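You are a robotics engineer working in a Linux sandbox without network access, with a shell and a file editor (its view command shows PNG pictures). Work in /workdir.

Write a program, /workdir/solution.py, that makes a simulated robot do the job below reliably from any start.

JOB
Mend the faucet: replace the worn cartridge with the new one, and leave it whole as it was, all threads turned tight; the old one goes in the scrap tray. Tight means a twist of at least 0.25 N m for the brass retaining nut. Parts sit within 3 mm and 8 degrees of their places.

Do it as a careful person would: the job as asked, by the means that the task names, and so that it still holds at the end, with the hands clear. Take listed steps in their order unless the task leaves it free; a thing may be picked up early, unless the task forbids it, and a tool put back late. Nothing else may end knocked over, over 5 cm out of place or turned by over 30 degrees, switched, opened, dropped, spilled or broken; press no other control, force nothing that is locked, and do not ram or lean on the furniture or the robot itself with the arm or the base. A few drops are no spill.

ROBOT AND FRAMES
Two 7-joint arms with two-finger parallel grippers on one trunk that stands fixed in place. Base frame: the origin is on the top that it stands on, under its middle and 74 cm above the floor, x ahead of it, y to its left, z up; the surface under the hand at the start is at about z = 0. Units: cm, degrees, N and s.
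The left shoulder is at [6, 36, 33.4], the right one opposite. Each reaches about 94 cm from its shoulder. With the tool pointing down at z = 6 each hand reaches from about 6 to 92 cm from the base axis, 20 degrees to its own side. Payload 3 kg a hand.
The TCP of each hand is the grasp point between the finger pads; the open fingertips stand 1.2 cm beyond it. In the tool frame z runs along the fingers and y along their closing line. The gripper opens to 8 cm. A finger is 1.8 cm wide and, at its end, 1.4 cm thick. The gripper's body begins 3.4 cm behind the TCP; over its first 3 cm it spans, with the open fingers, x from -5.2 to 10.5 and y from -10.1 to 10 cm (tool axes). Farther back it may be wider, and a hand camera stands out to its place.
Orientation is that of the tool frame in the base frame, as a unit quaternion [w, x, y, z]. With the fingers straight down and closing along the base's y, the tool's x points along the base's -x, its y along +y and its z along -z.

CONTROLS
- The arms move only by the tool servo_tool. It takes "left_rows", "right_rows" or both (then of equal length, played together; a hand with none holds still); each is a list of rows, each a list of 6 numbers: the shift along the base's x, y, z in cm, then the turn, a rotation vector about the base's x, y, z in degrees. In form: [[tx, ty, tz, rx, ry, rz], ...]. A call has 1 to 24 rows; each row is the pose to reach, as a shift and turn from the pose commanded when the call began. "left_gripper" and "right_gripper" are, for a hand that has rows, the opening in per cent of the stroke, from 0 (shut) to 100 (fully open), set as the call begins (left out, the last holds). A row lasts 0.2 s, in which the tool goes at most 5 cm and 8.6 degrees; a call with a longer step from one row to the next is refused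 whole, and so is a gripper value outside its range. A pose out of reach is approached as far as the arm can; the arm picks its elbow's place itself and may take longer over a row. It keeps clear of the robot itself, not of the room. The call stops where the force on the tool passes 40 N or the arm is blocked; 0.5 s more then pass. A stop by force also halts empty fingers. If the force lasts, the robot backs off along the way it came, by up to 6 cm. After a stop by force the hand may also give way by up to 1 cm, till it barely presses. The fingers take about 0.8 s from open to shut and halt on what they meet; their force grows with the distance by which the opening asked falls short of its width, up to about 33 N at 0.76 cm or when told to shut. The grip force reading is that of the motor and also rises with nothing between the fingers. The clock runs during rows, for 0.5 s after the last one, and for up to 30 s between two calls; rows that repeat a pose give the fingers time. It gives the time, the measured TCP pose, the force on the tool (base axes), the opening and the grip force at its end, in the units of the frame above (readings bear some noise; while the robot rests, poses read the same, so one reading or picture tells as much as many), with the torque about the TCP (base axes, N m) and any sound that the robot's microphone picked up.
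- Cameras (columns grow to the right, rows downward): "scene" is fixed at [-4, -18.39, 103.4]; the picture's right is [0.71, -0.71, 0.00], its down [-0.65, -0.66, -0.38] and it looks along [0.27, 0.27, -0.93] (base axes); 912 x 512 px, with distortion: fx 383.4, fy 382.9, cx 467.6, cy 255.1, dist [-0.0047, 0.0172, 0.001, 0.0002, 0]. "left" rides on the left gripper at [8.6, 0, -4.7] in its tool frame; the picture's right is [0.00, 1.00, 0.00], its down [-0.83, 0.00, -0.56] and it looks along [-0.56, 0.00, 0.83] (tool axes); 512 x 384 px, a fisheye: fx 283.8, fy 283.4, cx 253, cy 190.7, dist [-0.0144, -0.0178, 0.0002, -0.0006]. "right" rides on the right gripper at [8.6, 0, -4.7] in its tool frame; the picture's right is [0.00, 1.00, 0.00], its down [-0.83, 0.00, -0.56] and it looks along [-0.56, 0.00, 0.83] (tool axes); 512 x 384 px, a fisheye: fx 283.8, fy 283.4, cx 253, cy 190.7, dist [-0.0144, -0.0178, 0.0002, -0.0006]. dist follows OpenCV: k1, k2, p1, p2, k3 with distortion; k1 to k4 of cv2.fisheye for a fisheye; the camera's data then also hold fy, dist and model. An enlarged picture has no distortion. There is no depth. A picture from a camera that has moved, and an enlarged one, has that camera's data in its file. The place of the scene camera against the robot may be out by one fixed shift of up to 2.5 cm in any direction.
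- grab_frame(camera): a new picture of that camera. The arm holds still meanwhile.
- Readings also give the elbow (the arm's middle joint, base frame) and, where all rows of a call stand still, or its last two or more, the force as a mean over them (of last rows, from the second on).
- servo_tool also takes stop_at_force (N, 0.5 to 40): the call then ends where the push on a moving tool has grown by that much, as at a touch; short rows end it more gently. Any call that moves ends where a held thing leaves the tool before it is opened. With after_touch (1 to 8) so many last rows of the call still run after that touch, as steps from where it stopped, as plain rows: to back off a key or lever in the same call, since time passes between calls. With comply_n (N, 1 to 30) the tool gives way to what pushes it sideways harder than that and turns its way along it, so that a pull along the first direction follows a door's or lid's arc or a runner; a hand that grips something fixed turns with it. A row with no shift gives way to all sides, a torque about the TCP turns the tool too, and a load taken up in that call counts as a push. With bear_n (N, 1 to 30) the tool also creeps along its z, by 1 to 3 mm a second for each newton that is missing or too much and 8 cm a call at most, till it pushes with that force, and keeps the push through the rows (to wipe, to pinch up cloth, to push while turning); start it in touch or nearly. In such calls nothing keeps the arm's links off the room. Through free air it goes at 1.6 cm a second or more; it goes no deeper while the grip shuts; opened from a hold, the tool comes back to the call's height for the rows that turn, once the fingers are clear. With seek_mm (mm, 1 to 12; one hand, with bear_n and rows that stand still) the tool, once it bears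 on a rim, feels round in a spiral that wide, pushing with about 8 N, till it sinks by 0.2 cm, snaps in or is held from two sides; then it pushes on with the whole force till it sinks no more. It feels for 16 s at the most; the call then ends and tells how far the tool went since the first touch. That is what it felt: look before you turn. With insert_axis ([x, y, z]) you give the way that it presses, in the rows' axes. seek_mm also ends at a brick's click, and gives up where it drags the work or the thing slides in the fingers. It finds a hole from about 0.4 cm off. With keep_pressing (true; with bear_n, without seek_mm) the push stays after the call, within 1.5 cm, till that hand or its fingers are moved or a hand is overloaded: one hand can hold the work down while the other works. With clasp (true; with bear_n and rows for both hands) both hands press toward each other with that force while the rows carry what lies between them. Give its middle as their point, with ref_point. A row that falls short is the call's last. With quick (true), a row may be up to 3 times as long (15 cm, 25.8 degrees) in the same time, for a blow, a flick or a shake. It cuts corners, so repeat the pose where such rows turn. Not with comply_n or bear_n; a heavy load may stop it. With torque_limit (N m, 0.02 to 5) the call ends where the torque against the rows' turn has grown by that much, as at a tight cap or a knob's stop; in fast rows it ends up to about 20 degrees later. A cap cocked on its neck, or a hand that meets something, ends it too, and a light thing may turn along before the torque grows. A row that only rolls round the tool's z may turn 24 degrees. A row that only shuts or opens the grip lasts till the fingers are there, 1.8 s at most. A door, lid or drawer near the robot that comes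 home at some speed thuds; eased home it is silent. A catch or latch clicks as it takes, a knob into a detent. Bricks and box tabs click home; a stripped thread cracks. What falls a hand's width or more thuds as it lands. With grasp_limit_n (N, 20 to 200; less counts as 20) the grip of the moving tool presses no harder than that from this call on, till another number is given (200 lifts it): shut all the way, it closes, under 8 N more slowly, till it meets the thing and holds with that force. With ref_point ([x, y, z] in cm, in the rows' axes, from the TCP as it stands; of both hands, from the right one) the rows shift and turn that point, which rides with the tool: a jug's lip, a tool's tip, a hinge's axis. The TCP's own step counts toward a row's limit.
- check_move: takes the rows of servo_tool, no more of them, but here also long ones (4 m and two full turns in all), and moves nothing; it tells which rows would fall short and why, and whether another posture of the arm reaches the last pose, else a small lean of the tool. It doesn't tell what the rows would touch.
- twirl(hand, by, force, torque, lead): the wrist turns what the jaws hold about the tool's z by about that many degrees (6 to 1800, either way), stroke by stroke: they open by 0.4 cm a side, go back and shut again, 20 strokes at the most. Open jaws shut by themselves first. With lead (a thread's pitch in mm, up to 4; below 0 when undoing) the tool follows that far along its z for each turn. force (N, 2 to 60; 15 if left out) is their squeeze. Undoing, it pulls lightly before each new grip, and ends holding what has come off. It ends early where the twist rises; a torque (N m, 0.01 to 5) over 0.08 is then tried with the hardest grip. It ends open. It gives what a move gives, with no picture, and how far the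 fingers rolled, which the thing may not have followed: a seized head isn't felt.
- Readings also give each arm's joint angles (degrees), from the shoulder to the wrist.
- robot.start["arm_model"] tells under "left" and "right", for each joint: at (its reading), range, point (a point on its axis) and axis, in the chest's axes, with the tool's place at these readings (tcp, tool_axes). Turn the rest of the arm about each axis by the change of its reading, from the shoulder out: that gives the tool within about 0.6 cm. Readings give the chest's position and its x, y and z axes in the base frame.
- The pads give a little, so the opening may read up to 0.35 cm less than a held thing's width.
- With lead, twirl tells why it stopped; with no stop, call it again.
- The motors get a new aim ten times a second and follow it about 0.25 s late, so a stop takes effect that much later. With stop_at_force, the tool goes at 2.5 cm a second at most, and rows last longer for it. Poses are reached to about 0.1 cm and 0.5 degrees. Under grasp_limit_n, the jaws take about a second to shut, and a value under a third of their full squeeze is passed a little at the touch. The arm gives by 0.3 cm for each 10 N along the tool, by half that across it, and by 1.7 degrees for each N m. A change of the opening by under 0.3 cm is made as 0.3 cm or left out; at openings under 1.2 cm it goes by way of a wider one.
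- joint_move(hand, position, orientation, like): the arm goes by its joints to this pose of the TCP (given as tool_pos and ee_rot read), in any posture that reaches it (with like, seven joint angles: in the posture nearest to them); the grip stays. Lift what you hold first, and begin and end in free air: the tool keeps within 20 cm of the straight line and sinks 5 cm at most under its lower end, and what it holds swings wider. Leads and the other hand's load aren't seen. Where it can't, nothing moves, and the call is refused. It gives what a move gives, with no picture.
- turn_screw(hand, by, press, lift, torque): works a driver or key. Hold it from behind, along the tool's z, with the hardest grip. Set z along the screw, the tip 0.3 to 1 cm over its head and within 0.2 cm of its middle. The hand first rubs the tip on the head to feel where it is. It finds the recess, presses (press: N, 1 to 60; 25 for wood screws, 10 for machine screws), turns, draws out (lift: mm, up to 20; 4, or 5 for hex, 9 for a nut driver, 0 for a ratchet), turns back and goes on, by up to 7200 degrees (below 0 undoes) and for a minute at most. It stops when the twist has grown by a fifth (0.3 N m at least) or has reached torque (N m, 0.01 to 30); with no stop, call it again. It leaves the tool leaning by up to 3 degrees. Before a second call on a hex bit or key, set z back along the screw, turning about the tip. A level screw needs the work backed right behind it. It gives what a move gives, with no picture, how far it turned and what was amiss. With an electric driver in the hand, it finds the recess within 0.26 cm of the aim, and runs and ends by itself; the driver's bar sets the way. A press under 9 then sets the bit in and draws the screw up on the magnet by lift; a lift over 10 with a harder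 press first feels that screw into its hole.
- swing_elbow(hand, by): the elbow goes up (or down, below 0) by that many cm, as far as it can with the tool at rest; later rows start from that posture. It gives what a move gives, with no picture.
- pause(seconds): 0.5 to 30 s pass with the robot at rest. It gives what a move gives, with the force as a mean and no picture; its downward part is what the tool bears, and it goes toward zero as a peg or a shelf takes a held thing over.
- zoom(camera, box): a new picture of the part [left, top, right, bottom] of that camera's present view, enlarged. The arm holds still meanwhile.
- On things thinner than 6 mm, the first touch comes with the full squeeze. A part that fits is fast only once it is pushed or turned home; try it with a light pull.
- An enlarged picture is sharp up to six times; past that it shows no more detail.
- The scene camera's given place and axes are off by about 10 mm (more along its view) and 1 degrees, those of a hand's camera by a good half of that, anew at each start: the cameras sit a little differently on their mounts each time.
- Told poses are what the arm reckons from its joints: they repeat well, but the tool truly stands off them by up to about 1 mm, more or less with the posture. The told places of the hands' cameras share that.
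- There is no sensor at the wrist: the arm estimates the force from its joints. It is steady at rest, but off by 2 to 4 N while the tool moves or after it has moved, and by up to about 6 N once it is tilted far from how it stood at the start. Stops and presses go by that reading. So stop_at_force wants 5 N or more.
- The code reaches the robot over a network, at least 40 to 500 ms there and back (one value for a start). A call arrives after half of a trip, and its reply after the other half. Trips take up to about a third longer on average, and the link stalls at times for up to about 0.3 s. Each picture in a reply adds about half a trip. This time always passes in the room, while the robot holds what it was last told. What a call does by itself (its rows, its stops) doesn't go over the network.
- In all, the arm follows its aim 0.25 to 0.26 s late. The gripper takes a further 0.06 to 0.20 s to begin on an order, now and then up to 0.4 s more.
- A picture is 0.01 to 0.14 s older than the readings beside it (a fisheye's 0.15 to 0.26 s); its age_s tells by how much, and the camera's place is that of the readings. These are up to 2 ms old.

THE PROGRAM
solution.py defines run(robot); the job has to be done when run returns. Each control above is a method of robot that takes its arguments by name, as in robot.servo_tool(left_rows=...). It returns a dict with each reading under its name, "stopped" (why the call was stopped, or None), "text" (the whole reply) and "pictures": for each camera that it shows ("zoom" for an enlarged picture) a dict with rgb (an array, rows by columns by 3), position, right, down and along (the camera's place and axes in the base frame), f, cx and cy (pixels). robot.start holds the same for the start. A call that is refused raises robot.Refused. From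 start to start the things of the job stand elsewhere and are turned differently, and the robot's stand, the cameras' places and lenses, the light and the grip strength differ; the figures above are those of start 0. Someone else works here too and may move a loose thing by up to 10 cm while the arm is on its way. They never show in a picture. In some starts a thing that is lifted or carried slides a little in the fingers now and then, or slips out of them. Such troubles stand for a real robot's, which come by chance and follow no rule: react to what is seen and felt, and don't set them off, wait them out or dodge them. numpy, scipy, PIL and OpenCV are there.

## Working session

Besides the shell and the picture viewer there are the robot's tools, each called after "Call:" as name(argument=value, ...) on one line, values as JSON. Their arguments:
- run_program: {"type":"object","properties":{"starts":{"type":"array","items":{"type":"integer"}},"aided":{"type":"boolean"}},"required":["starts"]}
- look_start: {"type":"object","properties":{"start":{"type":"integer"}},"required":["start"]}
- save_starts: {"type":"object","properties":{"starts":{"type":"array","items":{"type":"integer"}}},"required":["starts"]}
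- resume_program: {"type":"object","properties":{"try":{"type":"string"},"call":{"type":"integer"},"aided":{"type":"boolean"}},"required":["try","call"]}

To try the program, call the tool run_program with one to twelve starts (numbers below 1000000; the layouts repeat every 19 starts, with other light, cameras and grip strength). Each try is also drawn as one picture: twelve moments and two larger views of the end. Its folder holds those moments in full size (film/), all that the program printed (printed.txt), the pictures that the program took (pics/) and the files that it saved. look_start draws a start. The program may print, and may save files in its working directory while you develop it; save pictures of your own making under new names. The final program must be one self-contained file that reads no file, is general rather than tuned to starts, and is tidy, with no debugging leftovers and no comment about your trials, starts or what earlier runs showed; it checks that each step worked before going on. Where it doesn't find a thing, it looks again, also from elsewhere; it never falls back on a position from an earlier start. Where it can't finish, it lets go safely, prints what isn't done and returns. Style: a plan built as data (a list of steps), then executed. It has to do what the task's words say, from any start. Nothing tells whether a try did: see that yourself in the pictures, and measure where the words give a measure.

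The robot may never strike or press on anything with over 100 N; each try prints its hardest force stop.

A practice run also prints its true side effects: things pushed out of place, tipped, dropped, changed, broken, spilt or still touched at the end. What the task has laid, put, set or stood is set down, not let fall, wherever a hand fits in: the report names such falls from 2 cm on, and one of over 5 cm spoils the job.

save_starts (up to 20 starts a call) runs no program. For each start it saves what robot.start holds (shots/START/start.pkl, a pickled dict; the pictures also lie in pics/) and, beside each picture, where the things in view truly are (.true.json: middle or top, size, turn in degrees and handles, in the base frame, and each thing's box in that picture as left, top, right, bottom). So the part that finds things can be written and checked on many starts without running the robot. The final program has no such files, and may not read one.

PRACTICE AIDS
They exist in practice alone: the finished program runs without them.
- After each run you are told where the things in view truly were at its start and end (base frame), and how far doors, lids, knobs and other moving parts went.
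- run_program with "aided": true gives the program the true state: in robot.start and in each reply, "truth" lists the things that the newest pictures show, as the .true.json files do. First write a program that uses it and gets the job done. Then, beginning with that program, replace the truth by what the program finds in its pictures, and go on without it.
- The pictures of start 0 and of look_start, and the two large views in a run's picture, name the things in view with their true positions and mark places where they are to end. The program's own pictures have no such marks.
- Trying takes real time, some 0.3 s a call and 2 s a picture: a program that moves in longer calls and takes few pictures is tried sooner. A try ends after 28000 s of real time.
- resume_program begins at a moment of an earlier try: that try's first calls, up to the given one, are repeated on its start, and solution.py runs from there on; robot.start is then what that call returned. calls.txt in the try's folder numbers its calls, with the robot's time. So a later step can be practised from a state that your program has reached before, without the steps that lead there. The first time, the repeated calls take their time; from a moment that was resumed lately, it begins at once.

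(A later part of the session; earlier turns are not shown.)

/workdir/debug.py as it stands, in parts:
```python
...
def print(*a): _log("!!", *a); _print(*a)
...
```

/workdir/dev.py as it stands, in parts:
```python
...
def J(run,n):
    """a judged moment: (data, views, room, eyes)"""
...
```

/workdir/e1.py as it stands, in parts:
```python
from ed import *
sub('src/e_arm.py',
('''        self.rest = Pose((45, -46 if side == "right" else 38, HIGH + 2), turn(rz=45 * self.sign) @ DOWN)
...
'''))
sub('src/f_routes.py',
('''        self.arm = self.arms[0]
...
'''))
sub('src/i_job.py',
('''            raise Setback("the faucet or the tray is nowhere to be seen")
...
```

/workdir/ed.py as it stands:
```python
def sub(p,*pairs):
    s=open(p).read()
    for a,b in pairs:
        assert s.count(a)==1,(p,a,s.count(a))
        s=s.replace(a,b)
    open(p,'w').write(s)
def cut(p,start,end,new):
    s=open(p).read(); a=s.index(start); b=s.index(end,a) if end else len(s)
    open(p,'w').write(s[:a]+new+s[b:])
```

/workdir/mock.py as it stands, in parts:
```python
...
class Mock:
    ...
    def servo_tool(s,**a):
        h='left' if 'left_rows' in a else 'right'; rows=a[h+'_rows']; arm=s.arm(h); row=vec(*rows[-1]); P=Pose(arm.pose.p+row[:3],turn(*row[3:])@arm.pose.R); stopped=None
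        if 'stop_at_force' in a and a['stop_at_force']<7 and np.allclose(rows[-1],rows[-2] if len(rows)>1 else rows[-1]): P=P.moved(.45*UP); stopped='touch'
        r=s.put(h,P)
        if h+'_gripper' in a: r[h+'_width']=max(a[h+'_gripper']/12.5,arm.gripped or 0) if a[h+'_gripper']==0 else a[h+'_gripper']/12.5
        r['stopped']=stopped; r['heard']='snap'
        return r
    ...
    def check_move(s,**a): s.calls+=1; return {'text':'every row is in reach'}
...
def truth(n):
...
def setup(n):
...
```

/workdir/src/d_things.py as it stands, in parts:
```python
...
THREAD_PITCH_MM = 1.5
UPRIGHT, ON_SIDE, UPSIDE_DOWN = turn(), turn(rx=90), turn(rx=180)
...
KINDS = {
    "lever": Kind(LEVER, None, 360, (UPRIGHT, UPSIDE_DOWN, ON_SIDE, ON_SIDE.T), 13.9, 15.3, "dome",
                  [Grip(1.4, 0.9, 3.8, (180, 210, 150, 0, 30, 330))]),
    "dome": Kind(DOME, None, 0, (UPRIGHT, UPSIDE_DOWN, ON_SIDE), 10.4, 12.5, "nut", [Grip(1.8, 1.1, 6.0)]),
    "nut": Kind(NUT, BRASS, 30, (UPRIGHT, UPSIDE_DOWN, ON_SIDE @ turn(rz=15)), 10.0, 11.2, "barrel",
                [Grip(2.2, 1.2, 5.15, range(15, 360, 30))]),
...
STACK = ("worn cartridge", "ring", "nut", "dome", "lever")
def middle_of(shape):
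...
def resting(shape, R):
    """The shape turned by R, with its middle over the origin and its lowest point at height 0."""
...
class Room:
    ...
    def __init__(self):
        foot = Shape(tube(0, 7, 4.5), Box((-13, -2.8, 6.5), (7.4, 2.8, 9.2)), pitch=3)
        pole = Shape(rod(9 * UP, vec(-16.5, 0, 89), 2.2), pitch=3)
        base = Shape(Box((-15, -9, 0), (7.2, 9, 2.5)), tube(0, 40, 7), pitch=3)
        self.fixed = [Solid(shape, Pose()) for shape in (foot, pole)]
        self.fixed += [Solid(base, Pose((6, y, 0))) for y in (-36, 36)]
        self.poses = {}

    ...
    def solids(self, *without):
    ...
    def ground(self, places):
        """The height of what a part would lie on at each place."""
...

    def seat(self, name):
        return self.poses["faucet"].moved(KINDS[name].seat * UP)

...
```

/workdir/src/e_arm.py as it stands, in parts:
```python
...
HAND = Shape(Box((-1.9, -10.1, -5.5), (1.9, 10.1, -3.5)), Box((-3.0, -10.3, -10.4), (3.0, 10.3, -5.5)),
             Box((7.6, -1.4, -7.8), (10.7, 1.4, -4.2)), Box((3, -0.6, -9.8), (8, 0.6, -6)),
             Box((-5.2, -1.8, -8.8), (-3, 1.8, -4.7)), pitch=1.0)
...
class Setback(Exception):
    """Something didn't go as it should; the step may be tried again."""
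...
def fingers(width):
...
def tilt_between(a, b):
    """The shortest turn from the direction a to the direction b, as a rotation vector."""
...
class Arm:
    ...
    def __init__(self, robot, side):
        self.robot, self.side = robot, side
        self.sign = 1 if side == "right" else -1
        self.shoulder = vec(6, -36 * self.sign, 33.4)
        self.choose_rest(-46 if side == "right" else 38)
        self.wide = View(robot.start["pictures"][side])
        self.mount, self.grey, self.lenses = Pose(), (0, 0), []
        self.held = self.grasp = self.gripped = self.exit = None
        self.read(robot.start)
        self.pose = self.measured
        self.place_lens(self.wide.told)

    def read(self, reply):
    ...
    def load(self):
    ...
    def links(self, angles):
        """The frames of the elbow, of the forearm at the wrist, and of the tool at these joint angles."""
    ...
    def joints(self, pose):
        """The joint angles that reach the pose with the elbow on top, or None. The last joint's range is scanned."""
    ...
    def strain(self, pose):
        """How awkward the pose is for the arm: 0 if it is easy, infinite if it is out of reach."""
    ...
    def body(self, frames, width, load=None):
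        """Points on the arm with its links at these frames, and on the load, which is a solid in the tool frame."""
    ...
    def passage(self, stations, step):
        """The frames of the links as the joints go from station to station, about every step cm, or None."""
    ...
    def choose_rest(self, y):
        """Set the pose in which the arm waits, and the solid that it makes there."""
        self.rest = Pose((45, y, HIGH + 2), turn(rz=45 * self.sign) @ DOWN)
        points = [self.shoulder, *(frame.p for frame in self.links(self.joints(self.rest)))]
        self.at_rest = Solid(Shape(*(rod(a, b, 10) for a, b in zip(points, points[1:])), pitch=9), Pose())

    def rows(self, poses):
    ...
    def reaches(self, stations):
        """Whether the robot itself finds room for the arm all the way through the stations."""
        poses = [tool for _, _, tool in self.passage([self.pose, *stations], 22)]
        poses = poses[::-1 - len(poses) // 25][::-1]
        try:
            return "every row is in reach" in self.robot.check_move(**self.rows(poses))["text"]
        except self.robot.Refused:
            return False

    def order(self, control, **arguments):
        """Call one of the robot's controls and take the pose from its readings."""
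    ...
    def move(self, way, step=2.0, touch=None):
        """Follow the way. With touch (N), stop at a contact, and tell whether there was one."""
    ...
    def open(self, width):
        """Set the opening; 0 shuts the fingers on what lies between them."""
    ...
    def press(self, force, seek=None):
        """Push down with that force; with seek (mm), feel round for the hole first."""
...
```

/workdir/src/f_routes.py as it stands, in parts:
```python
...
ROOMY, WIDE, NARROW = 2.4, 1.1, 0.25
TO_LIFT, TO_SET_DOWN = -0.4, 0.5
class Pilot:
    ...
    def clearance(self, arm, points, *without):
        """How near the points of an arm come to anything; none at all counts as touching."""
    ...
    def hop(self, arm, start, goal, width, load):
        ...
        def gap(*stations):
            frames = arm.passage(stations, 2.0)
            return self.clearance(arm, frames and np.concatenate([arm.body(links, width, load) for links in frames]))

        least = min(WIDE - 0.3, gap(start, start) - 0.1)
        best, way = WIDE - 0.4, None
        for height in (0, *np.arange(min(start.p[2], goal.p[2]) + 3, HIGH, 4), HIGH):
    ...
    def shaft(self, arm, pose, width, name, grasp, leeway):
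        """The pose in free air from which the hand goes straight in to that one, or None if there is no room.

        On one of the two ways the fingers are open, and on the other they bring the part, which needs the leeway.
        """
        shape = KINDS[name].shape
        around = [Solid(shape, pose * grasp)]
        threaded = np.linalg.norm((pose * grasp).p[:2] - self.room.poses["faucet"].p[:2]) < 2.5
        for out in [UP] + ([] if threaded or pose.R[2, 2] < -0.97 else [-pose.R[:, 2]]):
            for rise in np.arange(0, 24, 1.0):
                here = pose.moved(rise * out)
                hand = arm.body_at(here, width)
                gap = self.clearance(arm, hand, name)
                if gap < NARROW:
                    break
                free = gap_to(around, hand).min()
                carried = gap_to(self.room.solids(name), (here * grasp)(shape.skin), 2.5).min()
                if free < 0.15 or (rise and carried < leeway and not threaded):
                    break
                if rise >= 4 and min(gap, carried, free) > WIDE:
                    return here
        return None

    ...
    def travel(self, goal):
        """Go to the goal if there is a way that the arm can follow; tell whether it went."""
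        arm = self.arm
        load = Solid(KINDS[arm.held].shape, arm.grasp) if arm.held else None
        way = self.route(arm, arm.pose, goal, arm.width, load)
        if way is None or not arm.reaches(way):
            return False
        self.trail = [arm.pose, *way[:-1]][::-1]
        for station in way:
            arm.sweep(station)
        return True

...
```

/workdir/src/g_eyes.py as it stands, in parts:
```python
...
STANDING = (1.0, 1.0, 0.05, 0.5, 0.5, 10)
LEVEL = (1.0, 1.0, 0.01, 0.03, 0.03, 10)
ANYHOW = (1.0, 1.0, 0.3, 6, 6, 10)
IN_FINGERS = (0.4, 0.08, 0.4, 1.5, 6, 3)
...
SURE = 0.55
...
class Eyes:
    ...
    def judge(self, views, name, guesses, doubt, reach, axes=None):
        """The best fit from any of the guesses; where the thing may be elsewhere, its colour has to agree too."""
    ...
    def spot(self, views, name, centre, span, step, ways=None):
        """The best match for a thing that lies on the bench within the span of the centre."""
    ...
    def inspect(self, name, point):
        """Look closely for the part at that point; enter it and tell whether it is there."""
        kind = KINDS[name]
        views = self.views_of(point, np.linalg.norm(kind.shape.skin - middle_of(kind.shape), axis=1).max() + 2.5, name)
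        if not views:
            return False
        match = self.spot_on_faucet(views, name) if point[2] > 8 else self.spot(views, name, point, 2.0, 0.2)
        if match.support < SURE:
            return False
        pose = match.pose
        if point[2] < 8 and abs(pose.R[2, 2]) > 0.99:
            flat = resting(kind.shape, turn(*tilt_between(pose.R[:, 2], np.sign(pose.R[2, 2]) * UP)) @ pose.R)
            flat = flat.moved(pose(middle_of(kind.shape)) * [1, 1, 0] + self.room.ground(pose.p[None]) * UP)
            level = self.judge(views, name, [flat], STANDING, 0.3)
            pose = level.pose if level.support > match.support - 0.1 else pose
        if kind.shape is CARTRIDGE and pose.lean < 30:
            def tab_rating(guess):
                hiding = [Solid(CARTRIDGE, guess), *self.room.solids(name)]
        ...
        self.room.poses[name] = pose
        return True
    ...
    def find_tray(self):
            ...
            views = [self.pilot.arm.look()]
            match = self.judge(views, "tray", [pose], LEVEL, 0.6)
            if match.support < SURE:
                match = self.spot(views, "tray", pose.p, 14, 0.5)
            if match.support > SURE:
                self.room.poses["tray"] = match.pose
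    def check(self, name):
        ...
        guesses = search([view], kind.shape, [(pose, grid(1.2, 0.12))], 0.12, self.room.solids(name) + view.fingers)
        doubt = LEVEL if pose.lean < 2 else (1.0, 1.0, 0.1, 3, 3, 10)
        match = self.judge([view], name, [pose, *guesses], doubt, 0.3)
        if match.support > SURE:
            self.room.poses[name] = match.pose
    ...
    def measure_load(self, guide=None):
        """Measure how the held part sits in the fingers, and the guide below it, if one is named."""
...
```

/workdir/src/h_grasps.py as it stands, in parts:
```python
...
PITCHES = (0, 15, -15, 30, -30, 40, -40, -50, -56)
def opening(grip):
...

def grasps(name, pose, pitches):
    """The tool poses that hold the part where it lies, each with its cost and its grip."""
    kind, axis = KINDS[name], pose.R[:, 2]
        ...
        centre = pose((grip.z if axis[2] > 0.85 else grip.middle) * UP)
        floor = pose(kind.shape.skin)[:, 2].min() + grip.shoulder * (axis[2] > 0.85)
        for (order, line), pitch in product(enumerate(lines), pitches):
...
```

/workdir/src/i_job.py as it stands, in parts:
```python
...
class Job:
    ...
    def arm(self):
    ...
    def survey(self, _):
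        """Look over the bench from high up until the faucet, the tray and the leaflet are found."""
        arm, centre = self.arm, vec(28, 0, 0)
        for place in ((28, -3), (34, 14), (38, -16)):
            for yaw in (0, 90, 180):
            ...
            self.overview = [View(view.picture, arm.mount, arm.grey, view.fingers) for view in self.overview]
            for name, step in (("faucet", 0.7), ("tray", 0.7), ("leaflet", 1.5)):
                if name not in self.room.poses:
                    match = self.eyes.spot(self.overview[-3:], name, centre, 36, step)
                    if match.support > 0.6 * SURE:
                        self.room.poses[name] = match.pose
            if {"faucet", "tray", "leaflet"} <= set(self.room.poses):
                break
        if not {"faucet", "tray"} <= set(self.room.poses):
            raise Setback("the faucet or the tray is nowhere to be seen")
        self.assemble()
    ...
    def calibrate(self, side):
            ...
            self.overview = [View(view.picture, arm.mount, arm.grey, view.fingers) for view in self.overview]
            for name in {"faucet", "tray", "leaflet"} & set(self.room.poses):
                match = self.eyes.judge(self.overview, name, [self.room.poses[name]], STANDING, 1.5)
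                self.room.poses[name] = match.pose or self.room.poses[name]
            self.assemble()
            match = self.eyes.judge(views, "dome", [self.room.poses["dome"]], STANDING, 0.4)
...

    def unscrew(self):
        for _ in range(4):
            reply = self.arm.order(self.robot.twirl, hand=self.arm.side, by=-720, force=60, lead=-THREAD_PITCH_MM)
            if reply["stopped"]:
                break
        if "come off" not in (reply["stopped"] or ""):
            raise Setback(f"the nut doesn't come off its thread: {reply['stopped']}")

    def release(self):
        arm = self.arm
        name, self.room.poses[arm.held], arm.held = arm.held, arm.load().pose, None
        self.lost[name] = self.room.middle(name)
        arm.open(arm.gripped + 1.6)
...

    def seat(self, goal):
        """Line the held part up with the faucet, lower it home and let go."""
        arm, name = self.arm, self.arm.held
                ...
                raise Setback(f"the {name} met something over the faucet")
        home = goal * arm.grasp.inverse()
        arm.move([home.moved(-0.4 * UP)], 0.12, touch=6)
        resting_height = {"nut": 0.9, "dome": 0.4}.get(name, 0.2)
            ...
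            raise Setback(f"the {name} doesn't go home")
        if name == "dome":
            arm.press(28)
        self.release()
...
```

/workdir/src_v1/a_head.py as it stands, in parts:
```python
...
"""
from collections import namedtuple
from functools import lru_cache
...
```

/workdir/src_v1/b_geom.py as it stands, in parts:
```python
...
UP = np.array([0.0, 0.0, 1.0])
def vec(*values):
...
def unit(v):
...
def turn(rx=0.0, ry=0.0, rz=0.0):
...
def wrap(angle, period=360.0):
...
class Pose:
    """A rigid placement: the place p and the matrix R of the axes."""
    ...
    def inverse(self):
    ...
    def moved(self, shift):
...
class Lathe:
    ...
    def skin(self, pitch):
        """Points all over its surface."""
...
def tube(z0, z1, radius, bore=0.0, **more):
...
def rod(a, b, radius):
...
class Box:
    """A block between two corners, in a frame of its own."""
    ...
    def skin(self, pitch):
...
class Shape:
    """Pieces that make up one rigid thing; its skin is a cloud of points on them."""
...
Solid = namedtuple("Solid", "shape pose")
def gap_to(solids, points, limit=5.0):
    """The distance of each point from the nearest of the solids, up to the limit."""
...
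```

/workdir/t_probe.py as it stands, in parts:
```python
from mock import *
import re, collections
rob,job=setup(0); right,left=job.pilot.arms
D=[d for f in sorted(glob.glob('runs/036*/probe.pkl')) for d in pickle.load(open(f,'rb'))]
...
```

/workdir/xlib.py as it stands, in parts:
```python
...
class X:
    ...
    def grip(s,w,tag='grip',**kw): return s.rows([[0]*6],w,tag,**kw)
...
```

```bash
cd /workdir && grep -h " tray: " runs/034_start*/log.txt | cut -c1-120 | head -40; python3 - <<'EOF'
from mock import *
T=truth(0); print(T['scrap tray']); print(T['leaflet'])
EOF
n=$(grep -h " tray: " runs/034_start31/log.txt | tail -1 | sed 's/.* j\([0-9]*\) .*/\1/'); m=$(grep -h " tray: " runs/034_start38/log.txt | tail -1 | sed 's/.* j\([0-9]*\) .*/\1/'); python3 -c "
import cv2,numpy as np
a=cv2.imread('runs/034_start31/j$n.jpg')[:384]; b=cv2.imread('runs/034_start38/j$m.jpg')[:384]
cv2.imwrite('v/a.png',cv2.resize(np.hstack([a[40:300,110:400],b[40:300,110:400]]),None,fx=2,fy=2))"
```

```text
[13 75s]   j002 tray: [22.6  20.03  0.07] y1.1 l0.6 sup 0.55 err [0.12 0.03 0.07] yaw 1
[58 224s]   j006 tray: [22.65 19.95 -0.04] y0.2 l0.9 sup 0.69 err [ 0.17 -0.04 -0.04] yaw 0
[226 948s]   j028 tray: [22.54 20.28 -0.05] y-0.6 l0.9 sup 0.63 err [ 0.06  0.29 -0.05] yaw -1
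[256 1031s]   j032 tray: [22.55 20.13 -0.05] y0.2 l0.9 sup 0.69 err [ 0.07  0.14 -0.05] yaw 0
[13 104s]   j002 tray: [22.74 30.09 -0.06] y-0.9 l0.3 sup 0.47 
[58 277s]   j004 tray: [22.55 29.91 -0.16] y0.6 l0.7 sup 0.76 err [ 0.06 -0.08 -0.16] yaw 1
[13 104s]   j002 tray: [22.04 19.57  0.03] y1.3 l0.4 sup 0.54 err [-0.45 -0.42  0.03] yaw 1
[58 263s]   j006 tray: [22.65 19.91 -0.1 ] y0.1 l1.1 sup 0.82 err [ 0.17 -0.07 -0.1 ] yaw 0
[245 974s]   j028 tray: [22.53 20.19 -0.1 ] y-0.6 l1.1 sup 0.70 err [ 0.05  0.21 -0.1 ] yaw -1
[275 1047s]   j032 tray: [22.5  19.98 -0.1 ] y0.0 l1.1 sup 0.74 err [ 0.01  0.01 -0.1 ] yaw 0
[13 110s]   j002 tray: [21.84 19.48 -0.01] y0.6 l0.9 sup 0.49 err [-0.64 -0.53 -0.01] yaw 1
[58 259s]   j006 tray: [22.57 20.04 -0.12] y0.2 l0.8 sup 0.81 err [ 0.08  0.03 -0.12] yaw 0
[13 101s]   j002 tray: [21.71  9.3  -0.04] y89.9 l0.4 sup 0.57 err [-0.79 -0.71 -0.04] yaw 90
[58 261s]   j005 tray: [21.43  9.09 -0.08] y90.1 l0.6 sup 0.61 err [-1.07 -0.92 -0.08] yaw 90
[232 903s]   j028 tray: [21.48  9.41 -0.08] y89.7 l0.6 sup 0.58 err [-1.01 -0.61 -0.08] yaw 90
[262 971s]   j032 tray: [21.42  9.19 -0.08] y89.5 l0.6 sup 0.25 err [-1.07 -0.82 -0.08] yaw 90
[262 976s]   j033 tray: [22.1  10.88  0.01] y175.3 l0.2 sup 0.51 err [-0.41  0.88  0.01] yaw 175
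[13 72s]   j002 tray: [18.1  25.5  -0.05] y1.1 l0.3 sup 0.58 
[58 212s]   j004 tray: [17.72 24.89 -0.17] y0.4 l0.9 sup 0.80 err [ 0.24 -0.1  -0.17] yaw 0
[228 947s]   j028 tray: [17.62 24.96 -0.17] y-0.2 l0.9 sup 0.75 err [ 0.14 -0.03 -0.17] yaw -0
[372 1292s]   j032 tray: [17.62 24.94 -0.17] y-0.2 l0.9 sup 0.77 err [ 0.14 -0.05 -0.17] yaw -0
[13 111s]   j002 tray: [17.41 24.49 -0.  ] y88.9 l0.5 sup 0.42 
[60 272s]   j004 tray: [16.72 23.92 -0.08] y89.8 l1.4 sup 0.53 err [-0.75 -1.1  -0.08] yaw 90
[260 1037s]   j043 tray: [16.58 24.35 -0.08] y89.0 l1.4 sup 0.51 err [-0.9  -0.67 -0.08] yaw 89
[260 1040s]   j044 tray: [17.63 25.28 -0.09] y-0.6 l0.7 sup 0.68 err [ 0.12  0.27 -0.09] yaw -1
[371 1329s] !! put the worn cartridge in the tray: there is no way on with the worn cartridge
[388 1371s]   j048 tray: [17.6  24.98 -0.09] y-0.1 l0.7 sup 0.68 err [ 0.09 -0.03 -0.09] yaw -0
[523 1638s]   j052 tray: [17.65 24.93 -0.1 ] y-0.2 l0.7 sup 0.72 err [ 0.14 -0.08 -0.1 ] yaw -0
[13 120s]   j002 tray: [23.31 29.29 -0.05] y0.3 l0.3 sup 0.44 
[58 300s]   j005 tray: [22.52 30.   -0.15] y0.4 l0.4 sup 0.80 err [ 0.03  0.01 -0.15] yaw 0
[13 67s]   j002 tray: [18.19 25.39 -0.07] y1.0 l0.5 sup 0.49 
[58 200s]   j006 tray: [17.77 25.12 -0.2 ] y0.3 l0.8 sup 0.80 err [ 0.29  0.12 -0.2 ] yaw 0
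[224 946s]   j028 tray: [17.63 25.33 -0.2 ] y-0.6 l0.8 sup 0.68 err [ 0.15  0.33 -0.2 ] yaw -1
[351 1265s]   j032 tray: [17.62 25.33 -0.21] y-0.5 l0.8 sup 0.68 err [ 0.14  0.33 -0.21] yaw -1
[13 114s]   j002 tray: [22.67 25.21 -0.1 ] y0.3 l0.6 sup 0.58 
[58 284s]   j005 tray: [22.51 24.97 -0.21] y0.4 l0.5 sup 0.75 err [ 0.03 -0.03 -0.21] yaw 0
[226 947s]   j028 tray: [22.44 25.02 -0.21] y0.0 l0.5 sup 0.70 err [-0.05  0.02 -0.21] yaw 0
[258 1045s]   j032 tray: [22.48 25.02 -0.21] y0.1 l0.5 sup 0.76 err [-0.01  0.02 -0.21] yaw 0
[13 109s]   j002 tray: [23.2  19.03 -0.01] y-0.3 l0.6 sup 0.49 err [ 0.69 -0.96 -0.01] yaw -0
[58 258s]   j004 tray: [22.61 19.97 -0.12] y-0.1 l0.4 sup 0.77 err [ 0.11 -0.02 -0.12] yaw -0
{'name': 'scrap tray', 'top': [22.5, 20.0, 0.4], 'size': [11.0, 9.0], 'yaw': -90.0}
{'name': 'leaflet', 'centre': [52.1, 20.3, 13.3], 'size': [42.0, 19.3, 26.5], 'yaw': -85.0, 'tilt': 0, 'foot_top_z': [0.0, 26.5], 'box': [-2, -12, 458, 161]}
```

View /workdir/v/a.png

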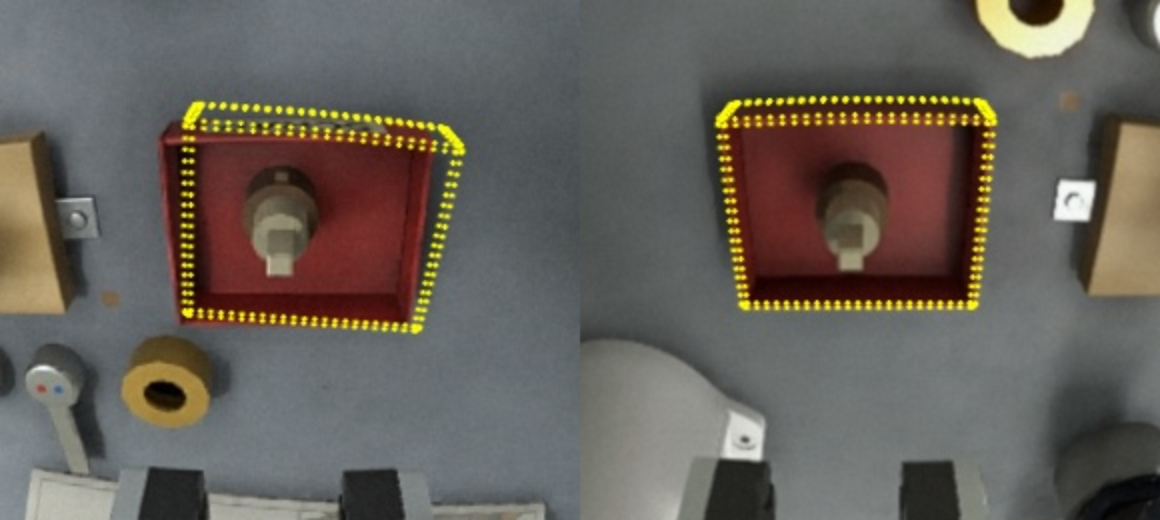

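```bash
cd /workdir && cat > e2.py <<'EOF'
from ed import *
sub('src/d_things.py',
("base = Shape(Box((-15, -9, 0), (7.2, 9, 2.5)), tube(0, 40, 7), pitch=3)","base = Shape(Box((-15, -9, 0), (7.2, 9, 2.5)), tube(0, 21, 9.3), tube(21, 40, 7), pitch=3)"),
('''    def seat(self, name):
''','''    def grounded(self, name, pose):
        """The pose at the height at which the part's main piece lies on what is under it."""
        points = pose(KINDS[name].shape.pieces[0].skin(0.3))
        return pose.moved((self.ground(points.mean(axis=0)[None])[0] - points[:, 2].min()) * UP)

    def seat(self, name):
'''))
sub('src/e_arm.py',
('''        points = [self.shoulder, *(frame.p for frame in self.links(self.joints(self.rest)))]
        self.at_rest = Solid(Shape(*(rod(a, b, 10) for a, b in zip(points, points[1:])), pitch=9), Pose())
''','''        angles = self.joints(self.rest)
        points = [self.shoulder, *(frame.p for frame in self.links(angles))]
        housing = tube(-14.5, 14.5, 7.8, frame=Pose(self.shoulder, turn(rz=angles[0]) @ turn(rx=90)))
        self.at_rest = Solid(Shape(housing, *(rod(a, b, 9) for a, b in zip(points, points[1:])), pitch=9), Pose())
'''),
('''        self.held = self.grasp = self.gripped = self.exit = None
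''','''        self.held = self.grasp = self.gripped = self.exit = None
        self.barred = []
'''),
('''        try:
            return "every row is in reach" in self.robot.check_move(**self.rows(poses))["text"]
        except self.robot.Refused:
            return False
''','''        try:
            text = self.robot.check_move(**self.rows(poses))["text"]
        except self.robot.Refused:
            return False
        self.barred += [poses[int(row) - 1] for row in re.findall(r"\\(row (\\d+): the arm would meet", text)]
        return "every row is in reach" in text

    def is_barred(self, pose):
        """Whether the robot has found itself in the way at about that pose."""
        return any(np.linalg.norm(pose.p - bar.p) < 3 and np.sum(pose.R * bar.R) > 2.8 for bar in self.barred)
'''))
sub('src/a_head.py',("from collections","import re\nfrom collections"))
sub('src/f_routes.py',
('''            frames = arm.passage(stations, 2.0)
            return self.clearance(arm, frames and np.concatenate([arm.body(links, width, load) for links in frames]))
''','''            frames = arm.passage(stations, 2.0)
            if frames is None or any(arm.is_barred(tool) for _, _, tool in frames if np.linalg.norm(tool.p - start.p) > 6):
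                return 0.0
            return self.clearance(arm, np.concatenate([arm.body(links, width, load) for links in frames]))
'''),
("                if gap < NARROW:\n","                if gap < NARROW or arm.is_barred(here):\n"))
sub('src/g_eyes.py',
('''        if point[2] < 8 and abs(pose.R[2, 2]) > 0.99:
            flat = resting(kind.shape, turn(*tilt_between(pose.R[:, 2], np.sign(pose.R[2, 2]) * UP)) @ pose.R)
            flat = flat.moved(pose(middle_of(kind.shape)) * [1, 1, 0] + self.room.ground(pose.p[None]) * UP)
            level = self.judge(views, name, [flat], STANDING, 0.3)
            pose = level.pose if level.support > match.support - 0.1 else pose
''','''        if point[2] < 8:
            centre, axis = pose(middle_of(kind.shape)), pose.R[:, 2]
            plumb = np.sign(axis[2]) * UP if abs(axis[2]) > 0.7 else unit(axis * [1, 1, 0])
            flat = Pose(centre, turn(*tilt_between(axis, plumb)) @ pose.R) * Pose(-middle_of(kind.shape))
            level = self.judge(views, name, [self.room.grounded(name, flat)], LEVEL if plumb[2] else LYING, 0.3)
            if level.support > max(SURE, match.support - 0.2):
                pose = self.room.grounded(name, level.pose)
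'''),
("ANYHOW = ","LYING = (1.0, 1.0, 0.01, 2, 2, 10)\nANYHOW = "),
('''        doubt = LEVEL if pose.lean < 2 else (1.0, 1.0, 0.1, 3, 3, 10)
        match = self.judge([view], name, [pose, *guesses], doubt, 0.3)
''','''        match = self.judge([view], name, [pose, *guesses], LEVEL if pose.lean < 2 else LYING, 0.3)
'''),
('''            match = self.judge(views, "tray", [pose], LEVEL, 0.6)
            if match.support < SURE:
                match = self.spot(views, "tray", pose.p, 14, 0.5)
''','''            match = self.spot(views, "tray", pose.p, 1.5, 0.3)
            if match.support < SURE:
                match = self.spot(views, "tray", pose.p, 14, 0.5)
'''))
sub('src/h_grasps.py',
("def grasps(name, pose, pitches):\n    \"\"\"The tool poses that hold the part where it lies, each with its cost and its grip.\"\"\"",
 "def grasps(name, pose, pitches):\n    \"\"\"The tool poses that hold the part where it lies, each with its cost and its grip.\"\"\""),
("        floor = pose(kind.shape.skin)[:, 2].min() + grip.shoulder","        floor = max(0, pose(kind.shape.skin)[:, 2].min()) + grip.shoulder"))
cut('src/i_job.py','''            for name, step in (("faucet", 0.7)''','''        if not {"faucet", "tray"} <= set''','''            for name, step in (("faucet", 0.7), ("tray", 0.7), ("leaflet", 1.5)):
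                if name not in self.room.poses and (name == "faucet" or "faucet" in self.room.poses):
                    centre, span = (vec(50, 0, 0), 24) if name == "leaflet" else (vec(28, 0, 0), 36)
                    match = self.eyes.spot(self.overview[-3:], name, centre, span, step)
                    if match.support > 0.6 * SURE:
                        self.room.poses[name] = match.pose
            if {"faucet", "tray", "leaflet"} <= set(self.room.poses):
                break
''')
sub('src/i_job.py',
("        arm, centre = self.arm, vec(28, 0, 0)\n","        arm = self.arm\n"),
('''            for name in {"faucet", "tray", "leaflet"} & set(self.room.poses):
                match = self.eyes.judge(self.overview, name, [self.room.poses[name]], STANDING, 1.5)
                self.room.poses[name] = match.pose or self.room.poses[name]
''','''            for name, step in (("faucet", 0.3), ("tray", 0.3), ("leaflet", 0.9)):
                if name in self.room.poses:
                    match = self.eyes.spot(self.overview, name, self.room.poses[name].p, 6 * step, step)
                    self.room.poses[name] = match.pose or self.room.poses[name]
'''))
EOF
python3 e2.py && cat > t_survey.py <<'EOF'
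from mock import *
for run in sys.argv[1:]:
    log=open(glob.glob(f'runs/{run}*')[0]+'/log.txt').read(); import re
    js=[int(m) for m in re.findall(r'j(\d+) faucet:',log)]
    d,V,room,eyes=J(run,js[0]); room.poses={}; T=truth(int(run.split('start')[1])%19); s=run; t0=time.time()
    for name,step in (("faucet",.7),("tray",.7),("leaflet",1.5)):
        centre,span=(vec(50,0,0),24) if name=="leaflet" else (vec(28,0,0),36)
        m=eyes.spot(V,name,centre,span,step); room.poses[name]=m.pose; s+=f' {m.support:.2f}'
    room.poses['barrel']=room.poses['faucet']; room.poses.update({n:room.seat(n) for n in STACK}); s+=f' {time.time()-t0:.0f}s'; t0=time.time()
    V=J(run,js[-1])[1]; F=vec(*T['trim dome']['centre'])*[1,1,0]
    for name,step,tr,yaw in (("faucet",.3,F,0),("tray",.3,F+[0,20,0],0),("leaflet",.9,vec(*T['leaflet']['centre']),T['leaflet']['yaw']+90)):
        m=eyes.spot(V,name,room.poses[name].p,6*step,step)
        s+=f' | {name} '+(f'{m.support:.2f} {(m.pose.p-tr)[:2].round(1)} y{wrap(m.pose.yaw-yaw,KINDS[name].repeat):.1f}' if m.pose else 'None')
        room.poses[name]=m.pose or room.poses[name]
    print(s,f'{time.time()-t0:.0f}s',flush=True)
EOF
export OMP_NUM_THREADS=1 OPENBLAS_NUM_THREADS=1; (python3 t_survey.py 034_start33 034_start31 034_start38 034_start39 034_start23 034_start25 > s0.txt 2>&1 &  python3 t_survey.py 034_start29 034_start30 034_start32 034_start35 034_start37 > s1.txt 2>&1; wait); cat s0.txt s1.txt
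```

```text
034_start33 0.41 0.43 0.70 18s | faucet 0.57 [ 0.1 -0.1] y-0.7 | tray 0.68 [ 0.2 -0.2] y0.8 | leaflet 0.92 [0.1 0. ] y-0.0 17s
034_start31 0.61 0.57 0.91 18s | faucet 0.71 [-0. -0.] y-0.3 | tray 0.75 [-0.1  0. ] y0.4 | leaflet 0.87 [0.1 0.1] y1.0 16s
034_start38 0.45 0.48 0.79 18s | faucet 0.63 [ 0.2 -0. ] y-0.8 | tray 0.70 [0.1 0. ] y0.0 | leaflet 0.98 [0.2 0.1] y0.5 16s
034_start39 0.51 0.51 0.84 24s | faucet 0.69 [ 0.2 -0. ] y-0.7 | tray 0.79 [ 0.2 -0. ] y0.6 | leaflet 0.96 [ 0.1 -0.1] y-0.3 23s
034_start23 0.54 0.55 0.90 21s | faucet 0.59 [ 0.2 -0. ] y-0.9 | tray 0.64 [ 0.2 -0. ] y0.2 | leaflet 0.88 [0.2 0. ] y0.6 17s
034_start25 0.36 0.47 0.84 17s | faucet 0.58 [0. 0.] y-0.3 | tray 0.75 [ 0.1 -0.1] y0.8 | leaflet 0.90 [0.1 0.1] y-0.2 19s
034_start29 0.47 0.53 0.95 17s | faucet 0.62 [ 0.1 -0.1] y-1.0 | tray 0.74 [ 0.2 -0.1] y0.2 | leaflet 0.97 [ 0.  -0.1] y-0.3 18s
034_start30 0.47 0.41 0.87 21s | faucet 0.64 [ 0.1 -0. ] y-0.7 | tray 0.74 [0.1 0. ] y0.2 | leaflet 0.87 [0.1 0.2] y0.5 17s
034_start32 0.55 0.58 0.84 17s | faucet 0.68 [ 0.2 -0.1] y-0.8 | tray 0.77 [ 0.2 -0.1] y0.5 | leaflet 0.93 [ 0.2 -0.1] y0.4 17s
034_start35 0.47 0.50 0.89 20s | faucet 0.70 [0.3 0.1] y-0.9 | tray 0.77 [0.3 0.1] y0.6 | leaflet 0.95 [0.3 0.1] y-0.2 17s
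034_start37 0.56 0.59 0.97 27s | faucet 0.66 [ 0.1 -0.1] y-0.5 | tray 0.69 [ 0.  -0.1] y0.5 | leaflet 0.95 [ 0. -0.] y0.6 17s
```

```bash
cd /workdir && cat > e3.py <<'EOF'
from ed import *
sub('src/i_job.py',("if match.support > 0.6 * SURE:","if match.support > 0.5 * SURE:"))
cut('src/i_job.py','    def unscrew(self):','    def release(self):','''    def unscrew(self):
        """Turn the nut until a light pull lifts it off its thread."""
        arm, loose = self.arm, self.room.poses["nut"].p[2] > KINDS["nut"].seat + 0.3
        for _ in range(5):
            if loose:
                arm.open(0)
                if not arm.move([arm.pose.moved(UP)], 0.15, touch=12):
                    return
            loose = arm.order(self.robot.twirl, hand=arm.side, by=-720, force=60, lead=-THREAD_PITCH_MM)["stopped"]
        raise Setback("the nut doesn't come off its thread")

''')
cut('src/i_job.py','''        home = goal * arm.grasp.inverse()
''','''        if name == "dome":
''','''        self.lower(goal)
        if not self.is_down():
            arm.press(10, seek=3)
        for twist in (5, -5, 10, -10) if kind.repeat == 360 else ():
            if not self.is_down():
                turned = Pose(arm.load().pose.p + 0.7 * UP, turn(rz=twist) @ goal.R)
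                arm.move([arm.pose.moved(0.7 * UP), turned * arm.grasp.inverse()], 0.3)
                self.lower(turned)
        if not self.is_down():
            raise Setback(f"the {name} doesn't go home")
''')
sub('src/i_job.py',('''    def seat(self, goal):
''','''    def lower(self, pose):
        """Lower the held part, placed and turned like that pose, into the faucet until it touches."""
        below = pose.moved((KINDS[self.arm.held].seat - 0.4 - pose.p[2]) * UP)
        self.arm.move([below * self.arm.grasp.inverse()], 0.12, touch=6)

    def is_down(self):
        """Whether the held part is as deep as it sinks by itself. If it seems not, it may have slid in the fingers."""
        arm = self.arm
        height = KINDS[arm.held].seat + {"nut": 0.9, "dome": 0.4}.get(arm.held, 0.2)
        if arm.load().pose.p[2] > height:
            self.eyes.measure_load()
        return arm.load().pose.p[2] <= height

    def seat(self, goal):
'''))
sub('mock.py',("a['stop_at_force']<7 and","a['stop_at_force']<7 and"))
EOF
python3 e3.py && cat > t_map.py <<'EOF'
from mock import *
n=int(sys.argv[1]); rob,job=setup(n); R=job.room; pilot=job.pilot
for k in ('lever','dome','nut','ring','new cartridge'): R.poses.pop(k)
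def can(name,pose):
    R.poses[name]=pose; C=[]
    for arm,(cost,grip,pick) in product(pilot.arms,grasps(name,pose,PITCHES)):
        if gap_to(R.solids(name),np.r_[pick(HAND.skin[::3]),pick(fingers(round(opening(grip),1)).skin[::3])],1).min()<NARROW: continue
        cost+=arm.strain(pick)
        if cost<np.inf: C.append((cost,arm,grip,pick))
    for cost,arm,grip,pick in sorted(C,key=lambda c:c[0]):
        if pilot.shaft(arm,pick,opening(grip),name,pick.inverse()*pose,TO_LIFT): R.poses.pop(name); return '.' if pick.lean>175 else str(int((180-pick.lean)/10))
    R.poses.pop(name); return '#'
ys=np.arange(36,-37,-3); xs=np.arange(45,2,-3); maps=[]
cases={'dome':('dome',UPRIGHT),'ring':('ring',UPRIGHT),'nut':('nut',UPRIGHT),'cart':('new cartridge',turn(rz=20)),'lyx':('new cartridge',turn(rz=10)@turn(ry=90)@turn(rz=70)),'lyy':('new cartridge',turn(rz=100)@turn(ry=90)@turn(rz=70)),'lev':('lever',turn(rz=150))}
for c in sys.argv[2:]:
    name,way=cases[c]; M=[c.ljust(len(ys))]
    for x in xs:
        row=''
        for y in ys:
            pose=R.grounded(name,resting(KINDS[name].shape,way).moved(vec(x,y,0)))
            pts=pose(KINDS[name].shape.skin); 
            row+=' ' if gap_to(R.solids(),pts[pts[:,2]>pts[:,2].min()+.3]).min()<0.1 else can(name,pose)
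        M.append(row)
    maps.append(M)
for i,rows in enumerate(zip(*maps)): print(f'{xs[i-1] if i else 0:2d} |'+'|'.join(rows)+'|')
EOF
export OMP_NUM_THREADS=1 OPENBLAS_NUM_THREADS=1; time (python3 t_map.py 0 dome ring nut > s0.txt 2>&1 &  python3 t_map.py 0 cart lyx lyy lev > s1.txt 2>&1; wait); cat s0.txt s1.txt
```

```text
 0 |dome                     |ring                     |nut                      |
45 |              ...........|              1..........|              1..........|
42 |              ...........|             ............|              ...........|
39 |      ..................1|  13.....................|     ...................1|
36 |..................1......|..................1......|..................1......|
33 |...............11331..111|...............113311.111|...............113331.111|
30 |...     ..     #####11111|............113#####11111|....    ....111#####11111|
27 |11.       .   # ###333333|11.     . 1#### ###333333|11.       .1 ## ###333333|
24 |333  ##   1   # ###133333|333  ## . #   # ###133333|112  ##   3   # #3#133333|
21 |333  ##   1   3 #..3##333|33#  ## . #   # 3..3##333|333  ##   3   # #..###33#|
18 |  #       .   . ..131##  |###     . 1###1 ..131####|###       .# #. #.1#2####|
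15 |        .1     1..113    |    #33..11.#..1..113    |        .1..#..1..11#    |
12 |     #1.111111111.11     |    #11.111111111.11#    |    ##1.1111#1111.11#    |
 9 |     1111113#3111111     |    #1111113#3111111#    |    31111113#31111113    |
 6 |     311113   311111     |    #311113# #311111#    |    #311133   331113#    |
 3 |     33313     31133     |    #33313#   #31133#    |    #333#3     3#333#    |
 0 |cart                     |lyx                      |lyy                      |lev                      |
45 |              ...........|              #..........|              1..........|              #1.........|
42 |             ............|              ...........|            ##1....1.....|              ...........|
39 |  ......................1|       ..................| #############1####1....1|            ....1.1......|
36 |........................1|.............1....1......|###################1.....|          ....1...11.....|
33 |..................11..111|...............11##122211|#.........1#########1.111|...........1..211###1.113|
30 |...............1145311113|...     .      #####33#11|...#####..############111|...........1133#####31113|
27 |11.     . .. ## ###311333|11#     # .   # #######22|1#.             ######221|11.     3 1# ## ###313323|
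24 |111  .. . .     3..#33444|32#     # #   # #######33|###  #   .      #########|33#     # #   # ####33333|
21 |333  1. 1 .   1 ...##4445|3##     # #   # ##.####33|###  #   21     #########|##      # #   # #3.3###3#|
18 |344     . ..... ..1115555|  #     ##     #..1####  |###      11  #  ####2####|##           #1 3.13#####|
15 |    411...........113    |        .1     ...2##    |   ######1#######.213#   |               #..13#    |
12 |    311.1111.1111.113    |    ###.1111##111.33#    |     1111######11.33     |       1      111.13#    |
 9 |    5111111.331111113    |    ###1111###22213##    |     ##2#########233     |    #111222##32111#3     |
 6 |    5311133   311113#    |    ####33#   ###1###    |     ##2#### #######     |    #33113## #3111##     |
 3 |    3531#4#   3153333    |    ######    ###3###    |     ##2##     #####     |    #3##13#   ###133     |
real	4m36.773s
user	7m54.126s
sys	0m0.115s
```

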